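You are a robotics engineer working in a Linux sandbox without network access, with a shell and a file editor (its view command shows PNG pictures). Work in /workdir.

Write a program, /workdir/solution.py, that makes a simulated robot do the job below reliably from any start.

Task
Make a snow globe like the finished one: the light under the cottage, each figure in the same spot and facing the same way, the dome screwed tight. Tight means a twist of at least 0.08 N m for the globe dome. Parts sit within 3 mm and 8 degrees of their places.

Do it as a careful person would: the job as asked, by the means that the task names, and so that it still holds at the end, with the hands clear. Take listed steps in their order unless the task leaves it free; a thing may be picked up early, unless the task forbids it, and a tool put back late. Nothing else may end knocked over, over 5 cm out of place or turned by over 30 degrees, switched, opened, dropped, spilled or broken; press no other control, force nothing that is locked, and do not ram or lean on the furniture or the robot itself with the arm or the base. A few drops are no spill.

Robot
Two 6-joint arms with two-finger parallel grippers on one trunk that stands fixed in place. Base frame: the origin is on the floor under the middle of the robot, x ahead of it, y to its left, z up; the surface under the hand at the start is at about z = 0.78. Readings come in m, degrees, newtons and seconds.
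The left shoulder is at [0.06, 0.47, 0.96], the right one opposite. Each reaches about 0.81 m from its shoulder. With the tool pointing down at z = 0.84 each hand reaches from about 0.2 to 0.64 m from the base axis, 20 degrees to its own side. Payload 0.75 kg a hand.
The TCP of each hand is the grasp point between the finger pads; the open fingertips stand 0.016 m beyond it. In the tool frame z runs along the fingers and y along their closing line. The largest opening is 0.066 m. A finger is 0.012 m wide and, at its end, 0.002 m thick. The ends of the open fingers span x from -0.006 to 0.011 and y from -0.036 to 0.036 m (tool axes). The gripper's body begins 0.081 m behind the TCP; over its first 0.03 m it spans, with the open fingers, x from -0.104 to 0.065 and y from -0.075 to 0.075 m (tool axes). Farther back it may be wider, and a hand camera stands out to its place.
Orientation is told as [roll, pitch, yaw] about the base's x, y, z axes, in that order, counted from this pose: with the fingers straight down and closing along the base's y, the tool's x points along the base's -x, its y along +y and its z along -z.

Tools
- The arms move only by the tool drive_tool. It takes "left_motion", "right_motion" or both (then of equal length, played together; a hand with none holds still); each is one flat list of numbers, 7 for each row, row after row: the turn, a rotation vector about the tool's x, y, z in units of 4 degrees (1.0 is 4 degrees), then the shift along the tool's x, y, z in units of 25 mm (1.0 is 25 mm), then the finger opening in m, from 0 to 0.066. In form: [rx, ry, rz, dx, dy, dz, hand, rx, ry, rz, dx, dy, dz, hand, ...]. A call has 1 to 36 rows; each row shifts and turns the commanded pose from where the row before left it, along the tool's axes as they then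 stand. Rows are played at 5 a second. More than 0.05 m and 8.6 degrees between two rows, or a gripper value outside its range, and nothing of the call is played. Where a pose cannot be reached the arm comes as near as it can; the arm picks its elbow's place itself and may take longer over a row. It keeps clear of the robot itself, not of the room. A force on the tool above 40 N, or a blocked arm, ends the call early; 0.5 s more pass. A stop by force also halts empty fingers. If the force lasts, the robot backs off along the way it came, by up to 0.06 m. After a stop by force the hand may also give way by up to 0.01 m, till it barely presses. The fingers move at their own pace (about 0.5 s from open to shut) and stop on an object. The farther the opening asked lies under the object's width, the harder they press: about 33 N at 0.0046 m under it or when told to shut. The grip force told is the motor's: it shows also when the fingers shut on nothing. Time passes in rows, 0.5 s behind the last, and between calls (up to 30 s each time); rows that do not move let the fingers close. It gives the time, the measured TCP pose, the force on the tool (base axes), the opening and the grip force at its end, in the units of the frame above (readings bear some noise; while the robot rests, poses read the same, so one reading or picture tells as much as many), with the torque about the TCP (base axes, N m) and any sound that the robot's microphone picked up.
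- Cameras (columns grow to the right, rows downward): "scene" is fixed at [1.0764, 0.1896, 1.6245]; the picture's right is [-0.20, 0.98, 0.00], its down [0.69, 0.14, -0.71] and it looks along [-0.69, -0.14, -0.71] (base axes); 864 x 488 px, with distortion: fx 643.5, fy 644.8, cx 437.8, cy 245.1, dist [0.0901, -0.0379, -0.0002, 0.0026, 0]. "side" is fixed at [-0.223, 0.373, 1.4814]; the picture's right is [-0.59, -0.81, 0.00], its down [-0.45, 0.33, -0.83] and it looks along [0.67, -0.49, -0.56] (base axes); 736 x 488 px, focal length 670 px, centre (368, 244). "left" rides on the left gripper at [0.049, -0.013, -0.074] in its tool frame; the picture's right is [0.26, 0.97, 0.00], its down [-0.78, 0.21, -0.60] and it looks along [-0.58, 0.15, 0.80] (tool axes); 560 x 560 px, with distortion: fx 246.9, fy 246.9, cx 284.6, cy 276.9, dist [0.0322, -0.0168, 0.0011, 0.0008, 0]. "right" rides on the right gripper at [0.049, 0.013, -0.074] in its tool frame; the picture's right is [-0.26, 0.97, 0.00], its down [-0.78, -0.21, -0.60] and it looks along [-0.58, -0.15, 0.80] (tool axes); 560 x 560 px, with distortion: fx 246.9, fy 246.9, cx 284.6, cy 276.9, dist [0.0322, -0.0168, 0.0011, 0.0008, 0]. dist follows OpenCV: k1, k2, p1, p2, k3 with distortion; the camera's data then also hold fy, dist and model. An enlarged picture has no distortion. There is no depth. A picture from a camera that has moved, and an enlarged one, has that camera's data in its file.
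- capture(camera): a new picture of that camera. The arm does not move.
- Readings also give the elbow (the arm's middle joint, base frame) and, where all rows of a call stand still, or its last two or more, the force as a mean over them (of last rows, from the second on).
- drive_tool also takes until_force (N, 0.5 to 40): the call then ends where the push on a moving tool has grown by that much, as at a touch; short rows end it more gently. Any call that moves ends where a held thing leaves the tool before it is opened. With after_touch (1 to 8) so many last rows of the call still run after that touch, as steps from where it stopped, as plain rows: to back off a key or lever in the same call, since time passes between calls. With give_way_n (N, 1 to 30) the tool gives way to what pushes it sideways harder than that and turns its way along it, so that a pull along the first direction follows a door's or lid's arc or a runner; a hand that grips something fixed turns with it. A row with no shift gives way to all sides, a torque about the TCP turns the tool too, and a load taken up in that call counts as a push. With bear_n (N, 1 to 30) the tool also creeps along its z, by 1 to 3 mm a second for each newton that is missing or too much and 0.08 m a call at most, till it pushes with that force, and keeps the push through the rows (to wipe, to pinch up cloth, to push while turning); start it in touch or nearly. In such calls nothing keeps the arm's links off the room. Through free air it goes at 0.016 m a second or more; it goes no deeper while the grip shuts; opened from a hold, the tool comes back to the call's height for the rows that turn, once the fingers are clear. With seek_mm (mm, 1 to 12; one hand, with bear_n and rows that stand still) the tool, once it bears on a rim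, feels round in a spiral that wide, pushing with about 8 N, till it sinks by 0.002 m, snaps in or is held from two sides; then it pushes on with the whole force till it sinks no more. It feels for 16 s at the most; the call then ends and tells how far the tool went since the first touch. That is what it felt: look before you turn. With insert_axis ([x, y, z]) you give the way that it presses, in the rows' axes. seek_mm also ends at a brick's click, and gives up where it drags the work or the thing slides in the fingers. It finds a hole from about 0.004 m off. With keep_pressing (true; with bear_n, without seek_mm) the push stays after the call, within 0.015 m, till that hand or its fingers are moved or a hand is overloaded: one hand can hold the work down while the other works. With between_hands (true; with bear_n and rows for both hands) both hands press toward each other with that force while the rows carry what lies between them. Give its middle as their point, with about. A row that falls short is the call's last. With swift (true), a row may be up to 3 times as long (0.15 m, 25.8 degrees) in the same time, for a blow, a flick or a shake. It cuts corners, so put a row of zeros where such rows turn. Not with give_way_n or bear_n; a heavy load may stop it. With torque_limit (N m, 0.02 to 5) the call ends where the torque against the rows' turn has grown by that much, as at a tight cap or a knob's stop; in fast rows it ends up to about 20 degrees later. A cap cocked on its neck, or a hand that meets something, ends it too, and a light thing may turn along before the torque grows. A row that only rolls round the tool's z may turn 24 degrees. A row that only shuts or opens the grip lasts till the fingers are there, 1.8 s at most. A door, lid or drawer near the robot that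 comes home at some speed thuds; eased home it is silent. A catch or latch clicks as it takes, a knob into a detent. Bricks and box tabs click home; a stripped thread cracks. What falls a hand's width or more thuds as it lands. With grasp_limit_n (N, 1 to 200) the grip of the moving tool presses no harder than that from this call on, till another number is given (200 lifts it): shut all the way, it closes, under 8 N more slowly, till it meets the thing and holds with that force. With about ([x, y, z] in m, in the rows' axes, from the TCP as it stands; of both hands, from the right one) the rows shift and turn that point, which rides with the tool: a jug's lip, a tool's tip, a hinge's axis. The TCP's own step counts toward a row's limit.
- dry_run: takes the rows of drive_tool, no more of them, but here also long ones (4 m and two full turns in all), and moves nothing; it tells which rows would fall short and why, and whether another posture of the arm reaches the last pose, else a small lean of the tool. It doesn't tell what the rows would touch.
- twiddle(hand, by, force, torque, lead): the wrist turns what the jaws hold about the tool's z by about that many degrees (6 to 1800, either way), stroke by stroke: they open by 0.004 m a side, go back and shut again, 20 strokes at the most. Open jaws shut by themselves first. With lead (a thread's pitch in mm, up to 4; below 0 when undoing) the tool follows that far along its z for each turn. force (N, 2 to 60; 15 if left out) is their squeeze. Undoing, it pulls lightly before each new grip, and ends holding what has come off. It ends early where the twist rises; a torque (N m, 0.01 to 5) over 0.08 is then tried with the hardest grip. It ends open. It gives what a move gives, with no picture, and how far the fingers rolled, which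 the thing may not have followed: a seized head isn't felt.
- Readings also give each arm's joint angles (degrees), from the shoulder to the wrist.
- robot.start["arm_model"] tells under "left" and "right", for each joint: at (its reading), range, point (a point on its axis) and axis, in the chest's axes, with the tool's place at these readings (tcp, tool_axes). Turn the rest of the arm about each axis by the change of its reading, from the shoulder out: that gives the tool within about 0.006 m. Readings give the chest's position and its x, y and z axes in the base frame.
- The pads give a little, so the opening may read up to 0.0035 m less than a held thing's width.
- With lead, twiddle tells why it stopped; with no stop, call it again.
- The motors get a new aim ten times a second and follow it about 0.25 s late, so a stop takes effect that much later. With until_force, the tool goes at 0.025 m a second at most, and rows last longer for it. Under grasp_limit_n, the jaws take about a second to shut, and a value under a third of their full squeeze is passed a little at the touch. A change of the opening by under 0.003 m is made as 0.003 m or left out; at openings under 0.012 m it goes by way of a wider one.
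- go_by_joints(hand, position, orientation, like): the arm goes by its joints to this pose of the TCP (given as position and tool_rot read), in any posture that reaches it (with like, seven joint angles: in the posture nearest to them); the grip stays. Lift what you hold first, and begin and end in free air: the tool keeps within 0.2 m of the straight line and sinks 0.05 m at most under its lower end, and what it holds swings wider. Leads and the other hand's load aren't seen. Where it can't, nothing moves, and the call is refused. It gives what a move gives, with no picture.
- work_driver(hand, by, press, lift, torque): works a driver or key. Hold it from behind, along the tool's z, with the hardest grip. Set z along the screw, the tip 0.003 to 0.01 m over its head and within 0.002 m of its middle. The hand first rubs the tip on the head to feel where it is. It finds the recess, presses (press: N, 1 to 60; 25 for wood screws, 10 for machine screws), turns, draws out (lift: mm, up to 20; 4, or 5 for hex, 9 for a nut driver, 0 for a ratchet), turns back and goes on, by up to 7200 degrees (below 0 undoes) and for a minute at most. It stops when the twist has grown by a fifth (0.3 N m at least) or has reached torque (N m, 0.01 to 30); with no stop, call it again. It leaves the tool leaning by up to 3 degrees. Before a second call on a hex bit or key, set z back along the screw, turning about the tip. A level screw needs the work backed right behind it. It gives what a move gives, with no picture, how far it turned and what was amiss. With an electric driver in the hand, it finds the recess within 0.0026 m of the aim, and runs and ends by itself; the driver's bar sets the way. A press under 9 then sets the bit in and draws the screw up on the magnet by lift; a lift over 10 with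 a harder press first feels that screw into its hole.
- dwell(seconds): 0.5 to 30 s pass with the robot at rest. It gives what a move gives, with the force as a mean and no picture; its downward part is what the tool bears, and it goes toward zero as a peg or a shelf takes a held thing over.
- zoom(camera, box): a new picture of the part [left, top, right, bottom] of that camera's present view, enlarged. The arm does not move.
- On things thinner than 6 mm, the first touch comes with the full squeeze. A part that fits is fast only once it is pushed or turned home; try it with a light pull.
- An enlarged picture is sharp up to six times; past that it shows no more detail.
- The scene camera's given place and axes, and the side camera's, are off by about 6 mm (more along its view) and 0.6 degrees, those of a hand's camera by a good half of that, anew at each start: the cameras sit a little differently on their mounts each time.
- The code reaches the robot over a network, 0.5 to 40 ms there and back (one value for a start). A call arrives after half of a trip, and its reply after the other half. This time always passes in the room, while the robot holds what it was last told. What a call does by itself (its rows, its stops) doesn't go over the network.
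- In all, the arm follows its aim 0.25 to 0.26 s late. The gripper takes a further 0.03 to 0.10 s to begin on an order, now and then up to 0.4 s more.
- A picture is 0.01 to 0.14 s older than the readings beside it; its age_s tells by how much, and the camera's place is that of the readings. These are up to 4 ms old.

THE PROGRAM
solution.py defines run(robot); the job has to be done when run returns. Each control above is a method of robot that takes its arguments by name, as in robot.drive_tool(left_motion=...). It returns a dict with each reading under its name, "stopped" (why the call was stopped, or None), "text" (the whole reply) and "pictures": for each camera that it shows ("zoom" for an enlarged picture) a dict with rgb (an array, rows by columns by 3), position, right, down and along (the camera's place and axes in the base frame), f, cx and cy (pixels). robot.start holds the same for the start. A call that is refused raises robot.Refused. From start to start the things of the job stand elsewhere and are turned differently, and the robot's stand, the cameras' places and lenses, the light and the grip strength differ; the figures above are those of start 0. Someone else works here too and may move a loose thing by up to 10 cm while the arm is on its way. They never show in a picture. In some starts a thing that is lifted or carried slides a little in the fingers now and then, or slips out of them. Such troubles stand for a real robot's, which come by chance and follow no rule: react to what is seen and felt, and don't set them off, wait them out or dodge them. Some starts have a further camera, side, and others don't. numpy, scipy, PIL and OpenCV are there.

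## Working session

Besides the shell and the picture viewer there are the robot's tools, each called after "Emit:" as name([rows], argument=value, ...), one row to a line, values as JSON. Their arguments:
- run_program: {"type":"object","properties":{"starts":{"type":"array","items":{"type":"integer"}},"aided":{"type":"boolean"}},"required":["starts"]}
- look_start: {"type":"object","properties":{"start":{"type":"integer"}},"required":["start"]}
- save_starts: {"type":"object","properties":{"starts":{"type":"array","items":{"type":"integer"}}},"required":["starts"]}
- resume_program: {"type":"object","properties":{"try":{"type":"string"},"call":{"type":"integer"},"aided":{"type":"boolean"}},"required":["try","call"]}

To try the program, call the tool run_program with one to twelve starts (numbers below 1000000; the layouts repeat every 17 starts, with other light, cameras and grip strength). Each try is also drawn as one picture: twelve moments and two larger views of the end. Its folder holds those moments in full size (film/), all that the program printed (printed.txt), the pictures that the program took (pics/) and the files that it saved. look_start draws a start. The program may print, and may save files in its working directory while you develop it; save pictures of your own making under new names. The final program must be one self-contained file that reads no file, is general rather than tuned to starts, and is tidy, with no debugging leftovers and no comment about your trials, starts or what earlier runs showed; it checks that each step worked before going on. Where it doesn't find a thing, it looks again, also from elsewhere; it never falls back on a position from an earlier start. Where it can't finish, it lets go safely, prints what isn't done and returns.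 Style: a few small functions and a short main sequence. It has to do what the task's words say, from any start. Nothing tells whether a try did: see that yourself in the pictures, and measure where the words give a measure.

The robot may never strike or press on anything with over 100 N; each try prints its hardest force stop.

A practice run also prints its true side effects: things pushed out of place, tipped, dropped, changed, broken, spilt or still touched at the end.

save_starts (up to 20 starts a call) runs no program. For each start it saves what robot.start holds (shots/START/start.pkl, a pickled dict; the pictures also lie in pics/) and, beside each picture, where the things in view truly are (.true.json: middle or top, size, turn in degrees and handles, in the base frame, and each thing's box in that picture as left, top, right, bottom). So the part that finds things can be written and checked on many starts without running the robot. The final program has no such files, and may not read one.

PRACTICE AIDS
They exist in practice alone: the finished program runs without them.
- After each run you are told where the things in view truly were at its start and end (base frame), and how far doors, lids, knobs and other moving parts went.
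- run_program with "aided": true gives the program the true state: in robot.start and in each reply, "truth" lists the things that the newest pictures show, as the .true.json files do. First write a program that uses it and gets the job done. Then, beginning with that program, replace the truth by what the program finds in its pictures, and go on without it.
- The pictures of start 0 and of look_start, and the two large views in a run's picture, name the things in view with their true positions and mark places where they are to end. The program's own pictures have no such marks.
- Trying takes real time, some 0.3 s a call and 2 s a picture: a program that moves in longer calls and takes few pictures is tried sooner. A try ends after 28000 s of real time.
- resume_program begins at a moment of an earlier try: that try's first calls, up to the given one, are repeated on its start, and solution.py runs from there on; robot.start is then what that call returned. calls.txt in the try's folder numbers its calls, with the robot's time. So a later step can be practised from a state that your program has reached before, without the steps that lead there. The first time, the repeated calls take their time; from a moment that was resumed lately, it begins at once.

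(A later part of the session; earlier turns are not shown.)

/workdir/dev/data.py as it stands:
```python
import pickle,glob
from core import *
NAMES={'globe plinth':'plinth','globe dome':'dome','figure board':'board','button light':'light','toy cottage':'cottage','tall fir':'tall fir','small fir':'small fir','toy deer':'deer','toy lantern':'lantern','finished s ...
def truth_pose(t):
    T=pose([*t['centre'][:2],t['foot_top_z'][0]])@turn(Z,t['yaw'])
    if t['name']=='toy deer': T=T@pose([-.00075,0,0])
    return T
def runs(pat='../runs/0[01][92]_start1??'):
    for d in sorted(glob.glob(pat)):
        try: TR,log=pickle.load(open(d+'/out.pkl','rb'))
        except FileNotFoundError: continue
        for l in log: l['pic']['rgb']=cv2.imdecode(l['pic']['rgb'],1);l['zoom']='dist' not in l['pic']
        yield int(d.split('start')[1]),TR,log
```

```bash
cd /workdir; cat src/c_kin.py src/d_arm.py src/e_plan.py
```

```text
# ---------------------------------------------------------------- arm kinematics

UPPER, FOREARM, HAND, WIDEST = 0.3059, 0.3, 0.2, 0.066
LIMITS = np.array([[-170, -170, 26, -130, 12, -168], [170, -11, 150, 130, 122, 168]])      # well inside the joints' ranges
SPAN = 0.5945                      # the wrist's distance from the shoulder with the elbow a little past its limit
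DOWN = np.diag([-1.0, 1, -1, 1])
ALONG_HAND = pose(R=[[0, 0, 1], [0, 1, 0], [-1, 0, 0]])


def forward(shoulder, q):
    """The tool's pose for the angles (degrees) of waist, upper arm, elbow, forearm roll, wrist and hand roll."""
    return (pose(shoulder) @ turn(Z, q[0]) @ turn(Y, q[1]) @ pose(X * UPPER) @ turn(Y, q[2]) @ pose(X * FOREARM)
            @ turn(X, q[3]) @ turn(Y, q[4]) @ turn(X, q[5]) @ pose(X * HAND) @ ALONG_HAND)


def inverse(shoulder, T):
    """The joint angles for one or many tool poses, and the wrist's distance from the shoulder."""
    wrist = T[..., :3, 3] - HAND * T[..., :3, 2] - shoulder
    span = norm(wrist, axis=-1)
    waist = np.arctan2(wrist[..., 1], wrist[..., 0])
    elbow = np.arccos(((span ** 2 - UPPER ** 2 - FOREARM ** 2) / (2 * UPPER * FOREARM)).clip(-1, 1))
    upper = -np.arcsin(wrist[..., 2] / span) - np.arctan2(FOREARM * np.sin(elbow), UPPER + FOREARM * np.cos(elbow))
    fore = Rotation.from_euler("ZY", np.stack([waist, upper + elbow], -1)).as_matrix()
    W = np.swapaxes(fore, -1, -2) @ T[..., :3, :3] @ ALONG_HAND[:3, :3].T
    q = [waist, upper, elbow, np.arctan2(W[..., 1, 0], -W[..., 2, 0]), np.arccos(W[..., 0, 0].clip(-1, 1)),
         np.arctan2(W[..., 0, 1], W[..., 0, 2])]
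    return np.degrees(np.stack(q, -1)), span


def tool_pose(position, yaw, lean=0.0):
    """Fingers down, turned by yaw and leaning forward (away from the camera's side) by lean."""
    return pose(position) @ turn(Z, yaw) @ turn(Y, -lean) @ DOWN


# ---------------------------------------------------------------- one arm

class Trouble(Exception):
    """A step did not work out."""


LAG = np.array([[-0.12, -1.6, -0.7, -0.25, -0.4, -0.2],     # command minus reading of a joint that turns down
                [0.12, 0.6, 0.45, 0.2, 0.25, 0.2]])          # and of one that turns up, in degrees
DOUBT = np.diag([1.0, 0.7, 0.7, 2.5, 2.0, 1.5]) ** 2        # how far the joints' readings may be off
GIVE = np.array([1, 1, 1, 3, 3, 3])                         # how soft the joints are, one against another


class Arm:
    """Steers one arm by its joints, making up for their friction and for the errors of their readings."""

    def __init__(self, robot, side):
        self.robot, self.side = robot, side
        chest = pose(robot.start["chest position"], np.transpose(robot.start["chest axes"]))
        self.base = place(chest, np.array(robot.start["arm_model"][side]["point"][1]))
        self.shoulder = self.base.copy()                        # where it is in the scene camera's reckoning
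        self.offsets, self.doubt = np.zeros(6), DOUBT.copy()    # true minus read joint angles, and their covariance
        self.camera_shift = np.zeros(3)                         # true minus given place, in tool axes
        self.way = np.zeros(6, int)
        self.trim = np.zeros(3)                                 # how far beyond a pose it has to aim
        self.opening = WIDEST
        self.load, self.held = None, None                       # the part in the fingers and its pose in the tool's frame
        self.ready = False
        self.note(robot.start)
        self.aim = self.read.copy()
        self.lens = View(robot.start["pictures"][side])
        self.mount = inv(self.tool) @ self.lens.frame

    def note(self, reply):
        R = Rotation.from_euler("xyz", reply[self.side + "_tool_rot"], degrees=True).as_matrix()
        self.read = inverse(self.base, pose(reply[self.side + "_position"], R) @ DOWN)[0]
        self.gap = reply[self.side + "_grip_width"]
        self.reply = reply

    @property
    def joints(self):
        return self.read + self.offsets

    @property
    def tool(self):
        return forward(self.shoulder, self.joints)

    def solve(self, T):
        """The joint angles for a pose, which is drawn in toward the shoulder if it lies too far off."""
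        wrist = T[:3, 3] - HAND * T[:3, 2] - self.shoulder
        share = np.sqrt(max(SPAN ** 2 - wrist[2] ** 2, 0.01)) / norm(wrist[:2])
        return inverse(self.shoulder, pose(wrist * [1, 1, 0] * min(share - 1, 0)) @ T)[0]

    def screens(self):
        """What the hand hides from its camera."""
        return [(fingers(self.gap), self.tool)] + ([(SHAPES[self.load], self.tool @ self.held)] if self.load else [])

    def play(self, aims, pace=1.0, **options):
        """Lead the command through these joint angles; a stop by the robot raises Trouble."""
        rows = []
        for aim in aims:
            line = [forward(self.shoulder, q) for q in np.linspace(self.aim, aim, 9)]
            steps = np.array([step_to(a, b) for a, b in zip(line, line[1:])])
            count = 8 * max(norm(steps[:, :3], axis=1).max() / 0.04, norm(steps[:, 3:], axis=1).max() / 0.14) / pace
            line = [forward(self.shoulder, q) for q in np.linspace(self.aim, aim, int(count) + 2)]
            for step in (inv(a) @ b for a, b in zip(line, line[1:])):
                rows.append([*np.degrees(rotvec(step)) / 4, *step[:3, 3] / 0.025, self.opening])
            self.aim = np.array(aim)
        for k in range(0, len(rows), 36):
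            motion = {self.side + "_motion": np.ravel(rows[k:k + 36]).tolist()}
            self.note(self.robot.drive_tool(**motion, **options))
            if self.reply["stopped"] or "out of reach" in self.reply["text"]:
                self.aim = self.read.copy()
                raise Trouble(f"the {self.side} arm was stopped: {self.reply['stopped'] or 'out of reach'}")

    def follow(self, path, pace=1.0):
        """Go from the first of these true joint angles through the rest, taking up each joint's friction before it turns."""
        aims, here = [], path[0] - self.offsets
        for there in np.clip(path[1:], LIMITS[0] - 4, LIMITS[1] + 4) - self.offsets:
            self.way = np.where(abs(there - here) > 0.03, there > here, self.way).astype(int)
            lag = LAG[self.way, range(6)]
            if abs(here + lag - (aims or [self.aim])[-1]).max() > 0.2:
                aims.append(here + lag)
            aims.append(there + lag)
            here = there
        self.play(aims + aims[-1:], pace)

    def glide(self, *stops, pace=0.4):
        """Go through these poses in straight lines."""
        start = pose(self.trim) @ self.tool
        path = [self.solve(start)]
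        for T in stops:
            T = pose(self.trim) @ T
            step = step_to(start, T)
            shares = np.linspace(0, 1, int(norm(step[:3]) / 0.02) + 2)[1:]
            path += [self.solve(nudged(start, s * step)) for s in shares]
            start = T
        self.follow(path, pace)

    def alight(self, T, within, tries=5, hop=6 * MM):
        """Come down to a pose in free air, again and again until the tool, or its load's foot, rests near enough to it."""
        for _ in range(tries):
            self.glide(raised(T, hop), T, pace=0.15)
            miss = ((T - self.tool) @ (self.held if self.load else pose()))[:3, 3]
            self.trim = (self.trim + 0.6 * miss).clip(-7 * MM, np.array([7, 7, 14]) * MM)
            if norm(miss * [1, 1, 0.45]) < within:
                return

    def press(self, depth):
        """Push straight down on what the tool rests on, as if to go this much deeper. Gives the joint angles aimed at."""
        here = self.solve(pose(self.trim) @ self.tool)
        lever = np.array([(self.tool - forward(self.shoulder, self.joints + e))[2, 3] for e in 0.1 * np.eye(6)]) / 0.1
        there = here + depth * GIVE * lever / (GIVE @ lever ** 2)
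        self.follow([here, there], pace=0.2)
        return there

    def grip(self, opening, **options):
        self.opening = float(np.clip(opening, 0, WIDEST))
        self.play([self.aim] * 3, **options)

    def relax(self):
        """Stop pushing in any direction."""
        self.play([self.read + LAG.mean(0)])

    def look(self, points, margin):
        """A picture from the hand's camera, enlarged round the points."""
        camera = self.tool @ pose(self.camera_shift)
        self.lens.frame = camera @ self.mount
        view = View(enlarged(self.robot, self.side, self.lens, points, margin))
        view.frame = camera @ inv(forward(self.base, self.read)) @ view.frame
        return view

    def find_fingers(self):
        """Learn where the camera truly sits from how it sees the fingers."""
        shots, fits = [], []
        for opening in (0.042, 0.054, WIDEST):
            self.grip(opening)
            view = self.look(self.tool[None, :3, 3], 0.055)
            view.frame = inv(self.tool) @ view.frame
            shots.append((view, fingers(self.gap, 1)))
        spread, (right, down, along) = (4, 4, 4, 0.3, 0.3, 0.3), view.frame[:3, :3].T
        for shot, distance in itertools.product(shots, np.arange(-10, 11, 2.5) * MM):
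            T = match(*shot, [pose(distance * along)], grid(12 * MM, MM, right, down), MM)[1]
            fits.append(refine(*shot, T, spread, 2 * MM))
        best = max(fits, key=lambda fit: fit[1])[0]
        self.camera_shift -= np.median([refine(*shot, best, spread, MM)[0][:3, 3] for shot in shots], 0)

    def calibrate(self, T):
        """Learn the joints' offsets from a thing, seen at pose T, that truly stands level on the table."""
        own = inv(self.tool) @ T
        miss = lambda q: (forward(self.shoulder, q) @ own)[[0, 1, 2], [2, 2, 3]] - [0, 0, TABLE]
        H = np.array([miss(self.joints + 0.1 * e) - miss(self.joints) for e in np.eye(6)]).T / 0.1
        self.doubt += 0.1 ** 2 * np.eye(6)
        gain = self.doubt @ H.T @ inv(H @ self.doubt @ H.T + np.diag([0.005, 0.005, 0.5 * MM]) ** 2)
        self.offsets -= gain @ miss(self.joints)
        self.doubt -= gain @ H @ self.doubt
        return self.tool @ own


# ---------------------------------------------------------------- planning

RISE, PLAY = 85 * MM, 12 * MM      # how high the hand hovers over its work, and how much wider than a part it opens
RELAY = 6.0                        # what setting a part down on the way costs
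ROUND = ("light", "tall fir", "small fir", "lantern", "dome")
GLASS = Shape(*[("glass", lathe((r, 0), (r, z), sides=18)) for r, z in ((61, 92), (52, 108), (38, 122))], spacing=99)
BODY = np.array([[x, y, -98, 19] for x in np.linspace(-88, 52, 6) for y in np.linspace(-58, 58, 5)]
                + [[0, 0, z, 42] for z in (-140, -170, -200)] + [[49, 0, -80, 20]]) * MM


class Room:
    """The things as a height map that tells how much free space there is beside any point."""

    def __init__(self, bodies):
        self.prisms = [place(T, np.array(corners) * MM) for shape, T in bodies for _, corners in shape.pieces]
        height = np.full((900, 450), TABLE, np.float32)
        for corners in sorted(self.prisms, key=lambda c: c[:, 2].max()):
            cv2.fillConvexPoly(height, cv2.convexHull(self.cells(corners)), round(corners[:, 2].max(), 3))
        self.levels = np.unique(height)
        self.gaps = np.array([np.uint8(2 * cv2.distanceTransform(np.uint8(height < level), cv2.DIST_L2, 3).clip(0, 125))
                              for level in [*self.levels, 9]])

    @staticmethod
    def cells(points):
        return np.round((points[..., :2] + [0, 0.9]) / (2 * MM)).clip(0, [449, 899]).astype(np.int32)

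    def clearance(self, centres, radii, headroom):
        """The least gap (mm) beside any ball of each set of balls."""
        cell = self.cells(centres)
        level = np.searchsorted(self.levels, centres[..., 2] - radii - headroom)
        return (self.gaps[level, cell[..., 1], cell[..., 0]] - radii / MM).min(-1)


def arm_balls(arm, tools, gap, load=np.zeros((0, 3))):
    """Balls that cover fingers, hand, forearm and load at each of the tool's poses."""
    balls = [*BODY, *np.c_[load, np.zeros(len(load))]]
    for z in (16, 13, 9, 4, -2, -9, -17, -25, -40, -55, -70):
        a, b, c, d = (np.interp(-z, -FINGER[:, 0], column) for column in FINGER[:, 1:].T)
        r = (d - c) / 2
        balls += [np.array([x, side * (gap / MM / 2 + c + r), min(z, 16 - r), r]) * MM
                  for x in np.linspace(a + r, b - r, 3) for side in (-1, 1)]
    balls = np.array(balls)
    waist, upper = np.radians(inverse(arm.shoulder, tools)[0][:, :2].T)
    elbow = arm.shoulder + UPPER * np.c_[np.cos(waist) * np.cos(upper), np.sin(waist) * np.cos(upper), -np.sin(upper)]
    wrist = tools[:, :3, 3] - HAND * tools[:, :3, 2]
    forearm = np.linspace(elbow, wrist, 7, axis=1)
    hand = balls[:, :3] @ tools[:, :3, :3].transpose(0, 2, 1) + tools[:, None, :3, 3]
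    return np.concatenate([hand, forearm], 1), np.r_[balls[:, 3], [35 * MM] * 7]


def strain(arm, room, tools, gap, heights=(0, 1, 0.5, 0.25, 0.1)):
    """How awkward each tool pose is, with the way straight up from it; infinite where it cannot be had."""
    cost = np.zeros(len(tools))
    for height in heights:
        k = np.flatnonzero(np.isfinite(cost))
        poses = raised(tools[k], height * RISE)
        q = inverse(arm.shoulder, poses)[0] if len(k) else np.zeros((0, 6))
        slack = np.minimum(q - LIMITS[0], LIMITS[1] - q).min(1)
        cost[k[slack <= 0]] = np.inf
        k, poses, elbow, slack = (column[slack > 0] for column in (k, poses, q[:, 2], slack))
        if len(k) == 0:
            break
        free = room.clearance(*arm_balls(arm, poses, gap), 0.5 * MM)
        awkward = 8 / (slack + 2) + ((52 - elbow).clip(0) / 9) ** 2 + 12 / free.clip(1)
        cost[k] = np.maximum(cost[k], np.where(free > 1.5, awkward, np.inf))
    return cost


def effort(arm, room, parts, tools, gap):
    """What it costs to work on a part at each pair of poses: by the hand's lean, the arm's strain and the camera's view."""
    lean = np.degrees(np.arctan2(-tools[:, 2, 0], -tools[:, 2, 2]))
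    cost = np.where((abs(tools[:, 2, 1]) < 0.25) & (abs(lean) < 72), ((lean - 10) / 28) ** 2 + ((lean - 10) / 36) ** 4, np.inf)
    k = np.isfinite(cost)
    sightline = np.linspace((parts[k] + tools[k])[:, :3, 3] / 2, (tools[k] @ arm.mount)[:, :3, 3], 12, axis=1)
    cost[k] += strain(arm, room, tools[k], gap) + (3 - room.clearance(sightline, 0, 0)).clip(0) * 2
    return cost


def travel(arm, room, goal):
    """Swing the arm to the pose `goal`, no higher than it takes to pass over everything."""
    load = place(arm.held, SHAPES[arm.load].corners[::3]) if arm.load else np.zeros((0, 3))
    ends = [arm.joints, arm.solve(goal)]
    for height in np.arange(min(arm.tool[2, 3], goal[2, 3]), 1.2, 0.015):
        over = [arm.solve(raised(T, max(height - T[2, 3], 0))) for T in (arm.tool, goal)]
        over = [(q + (end - q + 180) // 360 * 360).clip(LIMITS[0] - 4, LIMITS[1] + 4) for q, end in zip(over, ends)]
        tools = np.array([forward(arm.shoulder, q) for q in np.linspace(*over, 40)])
        if room.clearance(*arm_balls(arm, tools, max(arm.gap, arm.opening), load), 10 * MM).min() > 15:
            break
    arm.follow([ends[0], *np.repeat(over, 2, axis=0), ends[1]], pace=0.6 if arm.load else 1.0)
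    arm.aim += 0.4 * (arm.read + LAG[arm.way, range(6)] - arm.aim)      # the reckoning of the command drifts otherwise


GRIPS = {  # the closing line's direction, the width across it, the x and z at which the pads go (mm), and the least lean
    "light": [(0, 16, 0, 13, 0)], "cottage": [(90, 38, 0, 22, 0), (0, 31, 0, 22, 0), (90, 36, 0, 11, 0)],
    "tall fir": [(0, 25.8, 0, 20, 0)], "small fir": [(0, 21.8, 0, 20, 0)], "lantern": [(0, 14, 0, 17, 0)],
    "deer": [(0, 8, -1, 23, 0), (0, 8, -1, 30, 0), (90, 21, -1, 25, 60)], "dome": [(0, 26.2, 0, 129, 0)]}
Move = collections.namedtuple("Move", "arm grasp width start goal final")


def grasp_pose(x, z, yaw, lean, beyond=5, across=3):
    """The tool's pose in a part's frame, with the finger tips reaching `beyond` mm past the point (x, 0, z)."""
    return tool_pose(np.array([x, 0, z]) * MM, yaw, lean) @ pose(np.array([-across, 0, beyond - 16]) * MM)


def grasps(name):
    """All the ways to hold a part: the tool's poses in its frame, the widths held, and how poor a hold each is."""
    flips = [0] if name in ROUND else [0, 180]
    rows = [(grasp_pose(x, z, yaw + flip, lean, beyond), width * MM, 2.0 * rank + 2.0 * (beyond < 5))
            for rank, (yaw, width, x, z, least) in enumerate(GRIPS[name])
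            for flip, lean, beyond in itertools.product(flips, range(-180, 180, 10), (5, 1.5)) if abs(lean) >= least]
    return [np.array(column) for column in zip(*rows)]


def access(arm, room, name, rests):
    """For each resting pose and each grasp: the least cost, and the turn about a round part's axis that gives it."""
    holds, widths, _ = grasps(name)
    spins = np.array([turn(Z, a) for a in (range(0, 360, 15) if name in ROUND else [0])])
    parts = (np.array(rests)[:, None] @ spins).reshape(-1, 4, 4)
    cost = np.array([effort(arm, room, parts, parts @ hold, width + PLAY) for hold, width in zip(holds, widths)])
    cost = cost.reshape(len(holds), len(rests), len(spins))
    return cost.min(2).T, spins[cost.argmin(2).T]


def relays(room, name):
    """Poses in which a part may be set down among the other things, to be taken again in another way."""
    (near, right, _), (far, left, _) = np.vstack(room.prisms).min(0), np.vstack(room.prisms).max(0)
    spots = [p for p in itertools.product(np.arange(near + 0.02, far - 0.03, 0.04), np.arange(right + 0.1, left + 0.1, 0.04))
             if room.clearance(np.array([[*p, TABLE]]), 0, -MM) > min(SHAPES[name].radius / MM, 60) + 15]
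    ways = [(lying, yaw) for lying in [(0, 0), *KINDS[name].lying]
            for yaw in ([0] if name in ROUND and lying == (0, 0) else range(0, 360, 45))]
    return [resting(name, np.array(spot), TABLE, *way) for spot in spots for way in ways]


def easiest(arm, room, goals):
    """Of these poses for the held part, the one that the arm brings it to most easily, or None."""
    spins = [turn(Z, a) for a in (range(0, 360, 15) if arm.load in ROUND else [0])]
    goals = np.array([goal @ spin for goal in goals for spin in spins])
    cost = effort(arm, room, goals, goals @ inv(arm.held), arm.gap + PLAY)
    return goals[cost.argmin()] if np.isfinite(cost.min()) else None


def plan(arms, room, name, start, seat):
    """The first move of the easiest way that takes a part to its seat, by way of the table if need be."""
    holds, widths, poorness = grasps(name)
    rests = [start, raised(seat, 5 * MM if name == "light" else 0)]
    for direct in (True, False):
        rests += [] if direct else relays(room, name)
        costs, spins = (np.array(a) for a in zip(*[access(arm, room, name, rests) for arm in arms]))
        to_go = np.where(np.arange(len(rests)) == 1, 0, np.inf)
        for _ in range(4):
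            onward = costs + poorness + to_go[:, None]
            to_go[2:] = (costs + onward.min(1, keepdims=True)).min((0, 2))[2:] + RELAY
        total = costs[:, 0] + onward.min(1)
        if total.min() < RELAY + 2:
            break
    if not np.isfinite(total.min()):
        raise Trouble(f"neither hand has a way to bring the {name} to its place")
    a, g = np.unravel_index(total.argmin(), total.shape)
    n = onward[a, :, g].argmin()
    return Move(arms[a], holds[g], widths[g], start @ spins[a, 0, g], (seat if n == 1 else rests[n]) @ spins[a, n, g], n == 1)
```

```bash
cd /workdir; cat src/f_bench.py src/h_main.py
```

```text
# ---------------------------------------------------------------- what is where

PARKED = {"left": np.array([10.0, -105, 105, 0, 75, 0]), "right": np.array([-15.0, -105, 105, 0, 75, 0])}


class Bench:
    """The two arms, and the shapes and poses of the things on the table."""

    def __init__(self, robot):
        self.robot = robot
        self.arms = [Arm(robot, side) for side in PARKED]
        self.shapes, self.things, self.done = dict(SHAPES), {}, []

    def seat(self, name):
        return self.things["plinth"] @ pose(np.array(SEATS[name]) * MM)

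    def take_in(self, name):
        """Count a part as seated; one that goes under the dome belongs to the plinth's shape from now on."""
        self.done.append(name)
        if name != "dome":
            pieces = [(colour, np.add(corners, SEATS[name])) for colour, corners in SHAPES[name].pieces]
            self.shapes["plinth"] = Shape(*self.shapes["plinth"].pieces, *pieces, spacing=1.5)
            self.things.pop(name, None)

    def room(self, without=None):
        things = {name: T for name, T in self.things.items() if name != without}
        domed = {"dome": 0, "sample": 25 * MM}
        return Room([(self.shapes[name], T) for name, T in things.items()]
                    + [(GLASS, T @ pose(domed[name] * Z)) for name, T in things.items() if name in domed])

    def screens(self, name, T, eye):
        """The other things that may hide some of a thing at pose T from the eye."""
        ray, near = place(T, self.shapes[name].middle) - eye, []
        for other, U in self.things.items():
            to_other = place(U, self.shapes[other].middle) - eye
            aside = to_other - ray * np.clip(to_other @ ray / (ray @ ray), 0, 1)
            if other != name and norm(aside) < self.shapes[name].radius + self.shapes[other].radius:
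                near.append((self.shapes[other], U))
        return near

    def park(self):
        for arm in self.arms:
            if abs(arm.joints - PARKED[arm.side]).max() > 8:
                travel(arm, self.room(), forward(arm.shoulder, PARKED[arm.side]))


# ---------------------------------------------------------------- searching the table

AREA = np.dstack(np.broadcast_arrays(*np.ogrid[0.17:0.69:0.002, -0.66:0.42:0.002], TABLE))
BOARD_HOLES = np.array([(0, 35), (0, -35), (55, -35), (-55, 35)]) * MM


def patch(name):
    """The points of a thing that bear its telling colour."""
    shape, colour = SHAPES[name], KINDS[name].colour
    return shape.points[(shape.colours == colour) & (shape.points[:, 2] > 0.1 * (colour == "gold"))]


def blobs(view, name):
    """The points at which the thing's telling colour stands out, the strongest first."""
    spots, sigma = AREA + Z * patch(name)[:, 2].mean(), 0.7 * patch(name).std(0).mean() / (2 * MM)
    tint = view.sample(view.tint(KINDS[name].colour), spots)
    near, wide = (cv2.GaussianBlur(tint, (0, 0), s) for s in (sigma, 3 * sigma))
    heat = near[..., 0] * norm(near - wide, axis=2).clip(max=1)
    peaks = (heat == cv2.dilate(heat, np.ones((9, 9)))) & (heat > 0.02)
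    return spots[peaks][np.argsort(-heat[peaks])]


def ray_at(eye, point, z):
    return eye + (point - eye) * (z - eye[2]) / (point[..., 2:] - eye[2])


def settle(bench, name, T, eye):
    """Slide a thing along the line of sight onto what bears it."""
    corners = place(T, SHAPES[name].corners)
    foot = np.r_[corners[corners[:, 2] < corners[:, 2].min() + 2 * MM, :2].mean(0), corners[:, 2].min()]
    pegged = name not in RIMS and T[2, 2] > 0.9
    for base, rise, bears in (("plinth", 31.5 if name == "dome" else 36, lambda p: norm(p) < 48 * MM or "dome" in bench.done),
                              ("board", 6, lambda p: pegged and norm(BOARD_HOLES - p, axis=1).min() < 4.5 * MM),
                              ("board", 16, lambda p: (abs(p) < [0.083, 0.061]).all())):
        there = ray_at(eye, foot, TABLE + rise * MM)
        if name in SEATS and base in bench.things and bears(place(inv(bench.things[base]), there)[:2]):
            return pose(there - foot) @ T
    return pose(ray_at(eye, foot, TABLE) - foot) @ T


def in_line(name, poses, eye, spot):
    """The poses, moved over the table until the thing's telling colour is in line with the spot."""
    marks = np.array(poses)[:, :3] @ np.r_[patch(name).mean(0), 1]
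    return [pose(ray_at(eye, spot, mark[2]) - mark) @ T for T, mark in zip(poses, marks)]


def unexplained(bench, eye, spots):
    """Those of the spots whose colour does not come from a thing that is known already."""
    for name, T in bench.things.items():
        hides = lambda shape, U: shape.hides(place(inv(U), eye), place(inv(U), ray_at(eye, spots, spots[:, 2:] - 15 * MM)))
        hidden = hides(SHAPES[name], T) & (name != "board")
        if name == "sample":
            hidden |= hides(GLASS, raised(T, 25 * MM))
        if name == "plinth":
            hidden &= norm(ray_at(eye, spots, TABLE + 36 * MM) - T[:3, 3], axis=1) > 0.06
            for part in bench.done:
                hidden |= hides(SHAPES[part], bench.seat(part))
        spots = spots[~hidden]
    return spots


def taken(bench, name, T):
    """Whether another thing is known to stand just where this one would."""
    return any(norm((T - U)[:2, 3]) < 0.4 * min(SHAPES[name].radius, SHAPES[other].radius) and abs(T - U)[2, 3] < 20 * MM
               for other, U in bench.things.items())


def examine(bench, name, view, poses, reach):
    """The share of a thing that is seen at its best fit near these poses, and that fit."""
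    shape, grain = bench.shapes[name], KINDS[name].grain
    colours, T = match(view, shape, poses, grid(reach, 0.7 * grain), grain)
    T = settle(bench, name, T, view.eye)
    others = bench.screens(name, T, view.eye)
    T, share = refine(view, shape, T, (15, 15, 15, 0.5, 0.5, 6), 1.4 * grain, others)
    in_view = view.shows(shape.outline(T, view.eye, others)[0]).sum() / len(shape.outline(T, view.eye)[0])
    share = share * min(1.6 * in_view, 1) * min(colours / 0.35, 1) + 0.04 * (T[2, 2] > 0.9)
    T = settle(bench, name, T, view.eye)
    return 0 if taken(bench, name, T) else share, T


def find(bench, name, view, look):
    """Search a wide view for a thing, and make sure of it in an enlarged picture."""
    shape, (_, grain, yaws, lying), eye = bench.shapes[name], KINDS[name], view.eye
    view.tints.clear()
    spots = unexplained(bench, eye, blobs(view, name))[:6 if name in ("plinth", "board") else 30]
    upright = [resting(name, np.zeros(2), TABLE, yaw=yaw) for yaw in yaws]
    fallen = [resting(name, np.zeros(2), TABLE, way, yaw) for way in lying for yaw in range(0, 360, 10)]
    reach = 1.2 * patch(name).std(0).max() + 8 * MM
    step, fits = max(1.4 * grain, reach / 10), [(0, None)]
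    for poses in filter(None, (upright, fallen)):
        rough = [match(view, shape, in_line(name, poses[::2], eye, spot), grid(reach, step), step) for spot in spots]
        fits += [examine(bench, name, view, [spun(name, T, a) for a in (0, -5, 5, -10, 10)], 1.5 * step)
                 for _, T in sorted(rough, key=first)[-6:]]
        if max(fits, key=first)[0] > 0.55:
            break
    for share, T in sorted(fits, key=first)[:-4:-1]:
        if share > 0.2:
            close, spot = look(place(T, shape.corners), 20 * MM), place(T, patch(name).mean(0))
            groups = [[T]] + [in_line(name, poses[k:k + 6], eye, spot) for poses in (upright, fallen) for k in range(0, len(poses), 6)]
            share, T = max((examine(bench, name, close, group, 4 * grain) for group in groups), key=first)
            if share > (0.28 if shape.radius > 50 * MM else 0.44 if T[2, 2] > 0.9 else 0.52):
                return faced(name, close, T)
    return None


def viewpoints(bench):
    """Wide views of the table, each with its way to enlarge: the scene camera's, then the hands' from several places."""
    scene = View(bench.robot.start["pictures"]["scene"])
    zoom = lambda points, margin: enlarged(bench.robot, "scene", scene, points, margin)
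    tiles = [tile[::5, ::5].reshape(-1, 3) for strip in np.array_split(AREA, 2) for tile in np.array_split(strip, 3, 1)]
    pictures = [zoom(np.vstack(tiles), 1.0)] + [zoom(tile, 30 * MM) for tile in tiles]
    yield pasted(pictures, scene.size, 2.2), lambda points, margin: View(zoom(points, margin))
    for arm, ys in zip(bench.arms, [(0.2, 0.05), (-0.15, -0.35)]):
        for y in ys if not arm.load else ():
            spot = np.array([0.36, y, 1.03])
            travel(arm, bench.room(), tool_pose(spot, heading(spot - arm.shoulder), 30))
            yield arm.look(spot[None], 1.0), arm.look
        bench.park()


def survey(bench):
    """Bring the places of all things up to date. Once the dome is on, it stands for the whole globe."""
    bench.park()
    view = View(bench.robot.capture(camera="scene")["pictures"]["scene"])
    loose = ["dome"] if "dome" in bench.done else [name for name in KINDS if name not in bench.done]
    wanted = [name for name in loose if name not in (arm.load for arm in bench.arms) and not still_there(bench, name, view)]
    before = {name: bench.things.pop(name) for name in wanted if name in bench.things}
    for view, look in viewpoints(bench) if wanted else ():
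        for name in wanted:
            T = None if name in bench.things else find(bench, name, view, look)
            if T is not None:
                moved = name not in before or norm((T - before[name])[:3] @ np.r_[SHAPES[name].middle, 1]) > 4 * MM
                bench.things[name] = T if moved else before[name]
        if all(name in bench.things for name in wanted):
            break
    if "dome" in bench.done and "dome" in bench.things:
        bench.things.setdefault("plinth", pose(TABLE * Z))[:2, 3] = bench.things["dome"][:2, 3]


def still_there(bench, name, view):
    """Whether a thing is seen where it was last; a plinth is judged by the dome if that covers it."""
    if name not in bench.things:
        return False
    if name == "plinth" and "dome" in bench.things and norm((bench.things["dome"] - bench.seat("dome"))[:3, 3]) < 20 * MM:
        name = "dome"
    T, grain = bench.things[name], 1.4 * KINDS[name].grain
    return match(view, bench.shapes[name], [T], grid(4 * MM, MM), grain, bench.screens(name, T, view.eye))[0] > 0.36


# ---------------------------------------------------------------- the job

STEPS = ["light", "cottage", "deer", "small fir", "lantern", "tall fir", "dome", "screwing"]


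def bring(bench, name):
    """Pick a part up and take it to its place, or one step nearer to it. An arm that is not ready is only calibrated."""
    move = plan(bench.arms, bench.room(name), name, bench.things[name], bench.seat(name))
    spin = inv(bench.seat(name)) @ move.goal
    try:
        if not move.arm.ready:
            prepare(bench, move.arm)
        elif name != "dome" or not dome_is_on(bench, move):
            pick(bench, name, move)
            if move.final:
                insert(bench, move.arm, bench.seat(name) @ spin)
            else:
                set_down(bench, move.arm, move.goal)
    except Trouble:
        move.arm.ready = False
        recover(bench, move.arm)
        raise


def unload(bench, arm, retry):
    """Get rid of a part that is still held after trouble: into its place if that is to be tried again, else onto the table."""
    room = bench.room()
    seat = easiest(arm, room, [bench.seat(arm.load)]) if retry and "plinth" in bench.things else None
    spot = easiest(arm, room, relays(room, arm.load)) if seat is None else None
    try:
        if seat is not None:
            insert(bench, arm, seat)
        elif spot is not None:
            set_down(bench, arm, spot)
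    except Trouble:
        recover(bench, arm)
        raise


def advance(bench, step, attempt):
    """Look how things stand, and do what comes next for this step."""
    survey(bench)
    holder = next((arm for arm in bench.arms if arm.load), None)
    name = "dome" if step == "screwing" else step
    if holder:
        unload(bench, holder, attempt % 3 > 0)
    elif name not in bench.things or "plinth" not in bench.things:
        raise Trouble(f"the {name} or the plinth is nowhere to be seen")
    elif step == "screwing":
        screw(bench)
    else:
        bring(bench, name)


def run(robot):
    bench = Bench(robot)
    for step in STEPS:
        for attempt in range(16):
            try:
                advance(bench, step, attempt)
            except Trouble as trouble:
                print("Trying again:", trouble)
            if step in bench.done:
                break
        else:
            break
    try:
        for arm in bench.arms:
            if arm.load:
                unload(bench, arm, False)
        bench.park()
    except Trouble as trouble:
        print(trouble)
    missing = [step for step in STEPS if step not in bench.done]
    print("Not done: " + ", ".join(missing) if missing else "The snow globe is finished.")
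```

```bash
cd /workdir; cat src/g_skills.py; cat dev/t13.py
```

```text
# ---------------------------------------------------------------- close looks

def sight(bench, arm, name, reach, spread=(5, 5, 2, 0.8, 0.8, 4), nudges=np.zeros((1, 6))):
    """Fit a resting thing in the hand's camera, and bring the arm's reckoning into line with it."""
    shape, grain, T = bench.shapes[name], KINDS[name].grain, bench.things[name]
    view = arm.look(np.vstack([place(U, s.corners) for s, U in [(shape, T), *arm.screens()[1:]]]), reach + 4 * MM)
    others, fits = arm.screens() + bench.screens(name, T, view.eye), []
    for nudge in nudges:
        poses = [spun(name, nudged(T, nudge), a) for a in ((0, -4, 4, -8, 8) if reach > 10 * MM else [0])]
        found = match(view, shape, poses, grid(reach, min(grain, reach / 4)), grain, others)[1]
        fits.append(refine(view, shape, found, spread, 1.4 * grain, others))
    found, share = max(fits, key=lambda fit: support(view, shape, fit[0], others))
    if share < 0.25 and reach < 20 * MM:
        return sight(bench, arm, name, 20 * MM, spread)
    if share < 0.25:
        del bench.things[name]
        raise Trouble(f"the {name} is not where it was")
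    if arm.load:
        check_hold(arm, view, [(fingers(arm.gap), arm.tool), (shape, found)])
    camera, found = inv(arm.tool) @ view.frame, faced(name, view, found)
    if name in ("plinth", "board") and share > 0.45 and arm.load != "dome":     # the dome may tip the plinth
        found = arm.calibrate(found)
    slip = (T - found)[:3, 3] * [1, 1, 0]
    if norm(slip) < 15 * MM or not arm.ready:
        arm.shoulder += slip
        found = pose(slip) @ found
    bench.things[name] = found
    view.frame = arm.tool @ camera
    if T[:3, 0] @ found[:3, 0] < 0:
        raise Trouble(f"the {name} faces the other way")
    return view


def likeliest(view, shape, expected, starts, spread, others, pivot=None):
    """The best of the fits from these poses, with a liking for those that lie near the expected one."""
    fits = [refine(view, shape, T, spread, 1.5 * MM, others, pivot) for T in starts]
    moved = lambda T: norm(place(T, shape.corners) - place(expected, shape.corners), axis=1).max()
    return max(fits, key=lambda fit: support(view, shape, fit[0], others) * max(1 - 30 * moved(fit[0]), 0.85))


def check_hold(arm, view, others):
    """Fit the held part anew, in the tool's frame, as it may have slid or turned between the pads."""
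    shape, T, pad, spread = SHAPES[arm.load], arm.held, pose(np.array([3, 0, 11]) * MM), (2, 2, 2, 3, 3, 3)
    view, others = copy.copy(view), [(other, inv(arm.tool) @ U) for other, U in others]
    view.frame = inv(arm.tool) @ view.frame
    if arm.load == "deer" and arm.gap < 12 * MM:        # its flat sides lie against the pads
        T, spread = nudged(T, np.r_[0, 0, 0, np.cross(T[:3, 1], Y) / T[1, 1]]), (2, 2, 2, 0.05, 3, 0.05)
    swung = lambda swings: np.array([pad @ turn(swing, 1) @ inv(pad) @ T for swing in swings])
    slid = [match(view, shape, poses, grid(10 * MM, MM, X, Z), MM, others)[1]
            for poses in np.split(swung(box([0], range(-16, 17, 4), [0])), 3)]
    ray = unit(place(T, shape.middle) - view.eye)
    starts = [pose(d * MM * ray) @ U for U in (T, *slid) for d in (0, -3, 3)]
    if arm.load == "dome":                              # a slight swing takes its ring a long way
        starts += list(swung(grid(3.6, 1.2)))
    found, share = likeliest(view, shape, T, starts, spread, others, pad[:3, 3])
    if share < 0.15:
        raise Trouble(f"the {arm.load} is not seen between the fingers")
    arm.held = found


def check_seat(bench, arm, name):
    """See whether a part sits in its place; if so, count it in and lift the hand away."""
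    expected = lambda: raised(bench.seat(name), THREAD * (name == "dome"))
    bench.things[name] = expected()
    view, seat = sight(bench, arm, "plinth", 6 * MM), expected()
    others = arm.screens() + [(bench.shapes["plinth"], bench.things["plinth"])]
    starts = [raised(seat, height * MM) for height in (0, 2, 4, 8)]
    T, share = likeliest(view, SHAPES[name], seat, starts, (0.5, 0.5, 0.5, 0.7, 0.7, 2), others)
    bench.things[name] = faced(name, view, T)
    off = inv(seat) @ bench.things[name]
    straight = angle(off[:3, 2], Z) < 5 and (name in ROUND or angle(off[:3, 0], X) < 6)
    if share < 0.22:
        del bench.things[name]
    elif straight and max(norm(off[:2, 3]), off[2, 3]) < 2.4 * MM:
        bench.take_in(name)
        arm.glide(raised(arm.tool, RISE - 20 * MM))
    return name in bench.done


def dome_is_on(bench, move):
    """Whether the dome lies on its thread already, where it cannot be lifted without the plinth."""
    if norm((move.start - bench.seat("dome"))[:2, 3]) > 15 * MM:
        return False
    move.arm.opening = WIDEST
    travel(move.arm, bench.room(), raised(move.start @ move.grasp, 30 * MM))
    sight(bench, move.arm, "plinth", 25 * MM)
    return check_seat(bench, move.arm, "dome")


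def prepare(bench, arm):
    """Calibrate an arm's camera and joints over a big, flat thing."""
    name = "board" if "board" in bench.things and (arm.side == "left" or "dome" in bench.done) else "plinth"
    centre = place(bench.things[name], SHAPES[name].middle)
    tools = np.array([tool_pose(centre, heading(centre - arm.shoulder), lean) @ pose([0.01, 0, -distance])
                      for distance in (0.15, 0.18, 0.22) for lean in range(12, 50, 4)])
    cost = strain(arm, bench.room(), tools, WIDEST, [0]) + 0.1 * np.arange(len(tools))
    travel(arm, bench.room(), tools[cost.argmin()])
    arm.find_fingers()
    arm.doubt = DOUBT.copy()
    slants = box([0], [0], (-0.008, 0.008))[:, None] @ np.eye(3, 6) + grid(0.06, 0.06) @ np.eye(3, 6, 3)
    sight(bench, arm, name, 50 * MM, (15, 15, 15, 5, 5, 5), slants.reshape(-1, 6))
    sight(bench, arm, name, 8 * MM, (5, 5, 5, 2, 2, 4))
    arm.ready = True


# ---------------------------------------------------------------- moving parts

SQUEEZE = 30


def hover(bench, arm, T):
    travel(arm, bench.room(), raised(T, RISE + 20 * MM * (arm.load == "dome")))


def find_window(bench, move):
    """Look at the cottage from one side after another until a long wall shows which way it faces."""
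    for yaw in (0, 55, -55, 90, -90):
        tool = spun("cottage", bench.things["cottage"], yaw) @ move.grasp
        if np.isfinite(strain(move.arm, bench.room(), tool[None], WIDEST, [1])[0]):
            hover(bench, move.arm, tool)
            view = sight(bench, move.arm, "cottage", 22 * MM)
            if facing(view, bench.things["cottage"]) is not None:
                return


def pick(bench, name, move):
    """Take a part with the planned grasp and lift it."""
    arm = move.arm
    target = lambda height: raised(bench.things[name], height) @ move.grasp
    bench.things[name] = move.start
    arm.opening = min(move.width + 30 * MM, WIDEST)
    if name == "cottage":
        find_window(bench, move)
    hover(bench, arm, target(0))
    sight(bench, arm, name, 22 * MM)
    arm.opening = move.width + PLAY
    arm.glide(target(RISE))
    arm.alight(target(15 * MM), 2 * MM, tries=2)
    sight(bench, arm, name, 4 * MM)
    arm.alight(target(0), MM, tries=4, hop=5 * MM)
    arm.grip(0, grasp_limit_n=SQUEEZE)
    T = bench.things.pop(name)
    if not -5 * MM < arm.gap - move.width < 3 * MM:
        raise Trouble(f"the fingers did not close on the {name}")
    arm.load, arm.held = name, inv(arm.tool) @ T
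    arm.glide(raised(arm.tool, 14 * MM), pace=0.08)
    arm.glide(raised(arm.tool, RISE - 14 * MM), pace=0.3)


def let_go(arm):
    """Open the fingers a little and lift them clear."""
    arm.relax()
    arm.load = None
    arm.grip(arm.gap + PLAY + MM)
    arm.glide(raised(arm.tool, 20 * MM), pace=0.2)


def set_down(bench, arm, goal):
    """Stand or lay the held part on the table."""
    target = lambda height: raised(goal, height) @ inv(arm.held)
    hover(bench, arm, target(0))
    arm.alight(target(14 * MM), 2 * MM, tries=2)
    check_hold(arm, arm.look(place(arm.tool @ arm.held, SHAPES[arm.load].corners), 10 * MM), arm.screens()[:1])
    arm.alight(target(6 * MM), 2 * MM, tries=1)
    arm.glide(target(-5 * MM), pace=0.05)
    bench.things[arm.load] = goal
    let_go(arm)
    arm.glide(raised(arm.tool, RISE - 20 * MM))


def peck(bench, arm, target):
    """Bring the held part down on its place, again and again until it goes in."""
    rim, floor = RIMS.get(arm.load, 9.5) * MM, THREAD * (arm.load == "dome")
    off = lambda held=None: (arm.tool @ (arm.held if held is None else held) - bench.seat(arm.load))[:3, 3]
    drift, room, upright = np.zeros(3), bench.room(), arm.held[:3, 2]
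    for count in range(14):
        unpushed = arm.held
        if room.clearance(*arm_balls(arm, target(0)[None], arm.gap), 0)[0] < -6 or angle(unpushed[:3, 2], upright) > 20:
            raise Trouble(f"the {arm.load} has turned too far between the fingers")
        aside = turn(Z, 137 * count)[:3, 0] * max(count - 3, 0) ** 0.5 * 0.5 * MM
        arm.alight(pose(aside - drift) @ target(rim + 3 * MM), 0.8 * MM, tries=5, hop=4 * MM)
        arm.glide(raised(arm.tool, rim - 7 * MM - off()[2]), pace=0.08)
        sight(bench, arm, "plinth", 4 * MM)
        drift[:2] += 0.25 * (off() - aside)[:2].clip(-2 * MM, 2 * MM)
        if norm(off()[:2]) < 1.5 * MM or off()[2] < rim - 2 * MM:
            arm.glide(raised(arm.tool, floor - 5 * MM - off()[2]), pace=0.08)
            sight(bench, arm, "plinth", 4 * MM)
            if max(off()[2], off(unpushed)[2]) < (rim + floor) / 2 and norm(off()[:2]) < 3 * MM + floor:
                return
        arm.alight(raised(arm.tool, rim + 6 * MM - off()[2]), 2 * MM, tries=1)
        sight(bench, arm, "plinth", 4 * MM)
    raise Trouble(f"the {arm.load} does not go into its place")


def insert(bench, arm, goal):
    """Put the held part into its place on the plinth."""
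    name, spin = arm.load, inv(bench.seat(arm.load)) @ goal
    target = lambda height: raised(bench.seat(name), height) @ spin @ inv(arm.held)
    hover(bench, arm, target(0))
    sight(bench, arm, "plinth", 25 * MM)
    for height in (90, 45, RIMS.get(name, 9.5) + 6)[name != "dome":]:
        arm.alight(target(height * MM), 1.5 * MM, tries=2)
        sight(bench, arm, "plinth", 4 * MM)
    peck(bench, arm, target)
    let_go(arm)
    arm.grip(min(arm.opening + 20 * MM, WIDEST) if name in ("cottage", "dome") else arm.opening)
    if not check_seat(bench, arm, name):
        raise Trouble(f"the {name} does not sit in its place")


def recover(bench, arm):
    """After trouble, get the hand clear, with what it holds if that is still there."""
    if arm.load is None or arm.gap < 3 * MM or "left the tool" in (arm.reply["stopped"] or ""):
        arm.load = None
        arm.grip(arm.opening or arm.gap + PLAY)
    arm.glide(raised(arm.tool, np.clip(TABLE + 0.26 - arm.tool[2, 3], 0, RISE)), pace=0.3)


# ---------------------------------------------------------------- screwing the dome

TWIST_STEP, PRESS = 12, 16 * MM      # degrees between two readings of the twist; how far below the dome the hand aims


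def stroke(bench):
    """The arm, the grasp on the dome's knob and the range of yaws that give the longest turn."""
    room, foot, options = bench.room("dome"), bench.things["dome"][:3, 3], []
    for arm, lean in itertools.product(bench.arms, (0, 4, 8, 12, 18, 24)):
        grasp = grasp_pose(0, 127, 0, lean, across=0)
        yaws = heading(foot - arm.shoulder) + np.arange(150, -151, -TWIST_STEP)
        tools = np.array([pose(foot) @ turn(Z, yaw) @ grasp for yaw in yaws])
        yaws = yaws[np.isfinite(strain(arm, room, tools, 42 * MM, (0, 0.2)))]
        yaws = max(np.split(yaws, np.flatnonzero(np.diff(yaws) < -1.5 * TWIST_STEP) + 1), key=len)
        options.append((min(len(yaws), 12) - lean / 2 + len(yaws) / 100, arm, grasp, yaws))
    return max(options, key=first)[1:]


def twist(arm, poses, twists):
    """Turn the dome through the poses, pressing on it so that the plinth stays put.
    Ends early, with True, where the twist has risen well beyond the thread's friction."""
    arm.grip(0, grasp_limit_n=SQUEEZE)
    if abs(arm.gap - 25 * MM) > 4 * MM:
        raise Trouble("the fingers did not close on the dome's knob")
    path = inverse(arm.shoulder, poses)[0]
    path += arm.press(PRESS) - path[0]
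    for step in zip(path, path[1:]):
        arm.follow(step)
        twists.append(-arm.tool[:3, 2] @ arm.reply[arm.side + "_torque"] / -arm.tool[2, 2])
        rise = np.array(twists[-4:]) - max(np.median([0.07] * 9 + twists), 0.07)
        if rise[-1] > 0.24 or (len(rise) == 4 and rise.min() > 0.1):
            return True
    return False


def screw(bench):
    """Turn the dome in strokes until two in a row find it tight, and see that it has gone all the way down."""
    arm, grasp, yaws = stroke(bench)
    if len(yaws) < 4:
        raise Trouble("neither hand can turn the dome")
    if not arm.ready:
        prepare(bench, arm)
    target = lambda yaw, above=0: pose(bench.things["dome"][:3, 3] + above * Z) @ turn(Z, yaw) @ grasp
    twists, tight = [], 0
    try:
        arm.opening = 50 * MM
        travel(arm, bench.room(), target(yaws[0], 30 * MM))
        sight(bench, arm, "dome", 25 * MM)
        while tight < 2 and len(twists) * TWIST_STEP < 900:
            arm.alight(target(yaws[0]), 1.2 * MM, tries=3)
            sight(bench, arm, "dome", 5 * MM)
            arm.alight(target(yaws[0]), 1.2 * MM, tries=2)
            poses = np.array([target(yaw, PITCH * (yaw - yaws[0]) / 360) for yaw in yaws])
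            tight = tight + 1 if twist(arm, poses, twists) else 0
            arm.relax()
            arm.grip(50 * MM)
            here = heading((arm.tool @ inv(grasp) @ turn(Z, -yaws.mean()))[:, 0]) + yaws.mean()
            arm.glide(*[target(yaw, 2 * MM) for yaw in yaws[::-1] if yaw > here - TWIST_STEP], pace=1)
            sight(bench, arm, "dome", 12 * MM)
    finally:
        recover(bench, arm)
    if tight < 2 or (bench.things["dome"] - bench.seat("dome"))[2, 3] > 4 * MM:
        raise Trouble("the dome is not screwed down tight")
    bench.done.append("screwing")
import sys,time,types,json,glob,pickle
from core import *
from data import *
np.set_printoptions(precision=2,suppress=True,linewidth=170)
def layout(k):
    th={}
    for f in glob.glob(f'../shots/{k}/pics/*.true.json'):
        j=json.load(open(f));j=j if isinstance(j,list) else j.get('things',j)
        for t in j:
            if t['name'] in NAMES:
                T=truth_pose(t)
                if t['tilt']>60: T=resting(NAMES[t['name']],np.array(t['centre'][:2]),TABLE,(137.4,0),t['yaw'])
                th[NAMES[t['name']]]=T
    return th
if __name__=='__main__':
  arms=[types.SimpleNamespace(side=s,shoulder=np.array([.06,y,1.0])) for s,y in(('L',.47),('R',-.47))]
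  st=pickle.load(open('../shots/0/start.pkl','rb'))
  for a,s in zip(arms,('left','right')): A=Arm(types.SimpleNamespace(start=st),s);a.shoulder=A.shoulder;a.mount=A.mount
  for k in map(int,sys.argv[1:]):
    th=layout(k);out=[];t0=time.time()
    th.setdefault('sample',th['dome']@pose()) if False else None
    b=Bench.__new__(Bench);b.things=th;b.shapes=SHAPES;b.done=[]
    if 'sample' not in th: th['sample']=pose(th['dome'][:3,3]-[0,.175,0])
    if len(th)<10: print(k,'missing',set(SHAPES)-set(th));continue
    for name in ('light','cottage','deer','small fir','lantern','tall fir','dome'):
        s=name+':'
        for step in range(5):
            try: m=plan(arms,b.room(name),name,th[name],th['plinth']@pose(np.array(SEATS[name])*MM))
            except Trouble: s+='FAIL';break
            l=[np.degrees(np.arctan2(-T[2,0],-T[2,2])) for T in(m.start@m.grasp,m.goal@m.grasp)]
            s+=f'{m.arm.side}{l[0]:.0f}'+(f'>{l[1]:.0f}' if abs(l[0]-l[1])>2 else '')+('*' if m.width!=GRIPS[name][0][1]*MM else '')+' ';th[name]=m.goal
            if m.final: break
        out.append(s)
    b.arms=arms;th['dome']=raised(b.seat('dome'),.0065);a,g,y=stroke(b);out.append(f'screw {a.side} lean {angle(g[:3,2],-Z):.0f} sweep {12*len(y)-12}')
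    print(k,round(time.time()-t0,1),*out)
```

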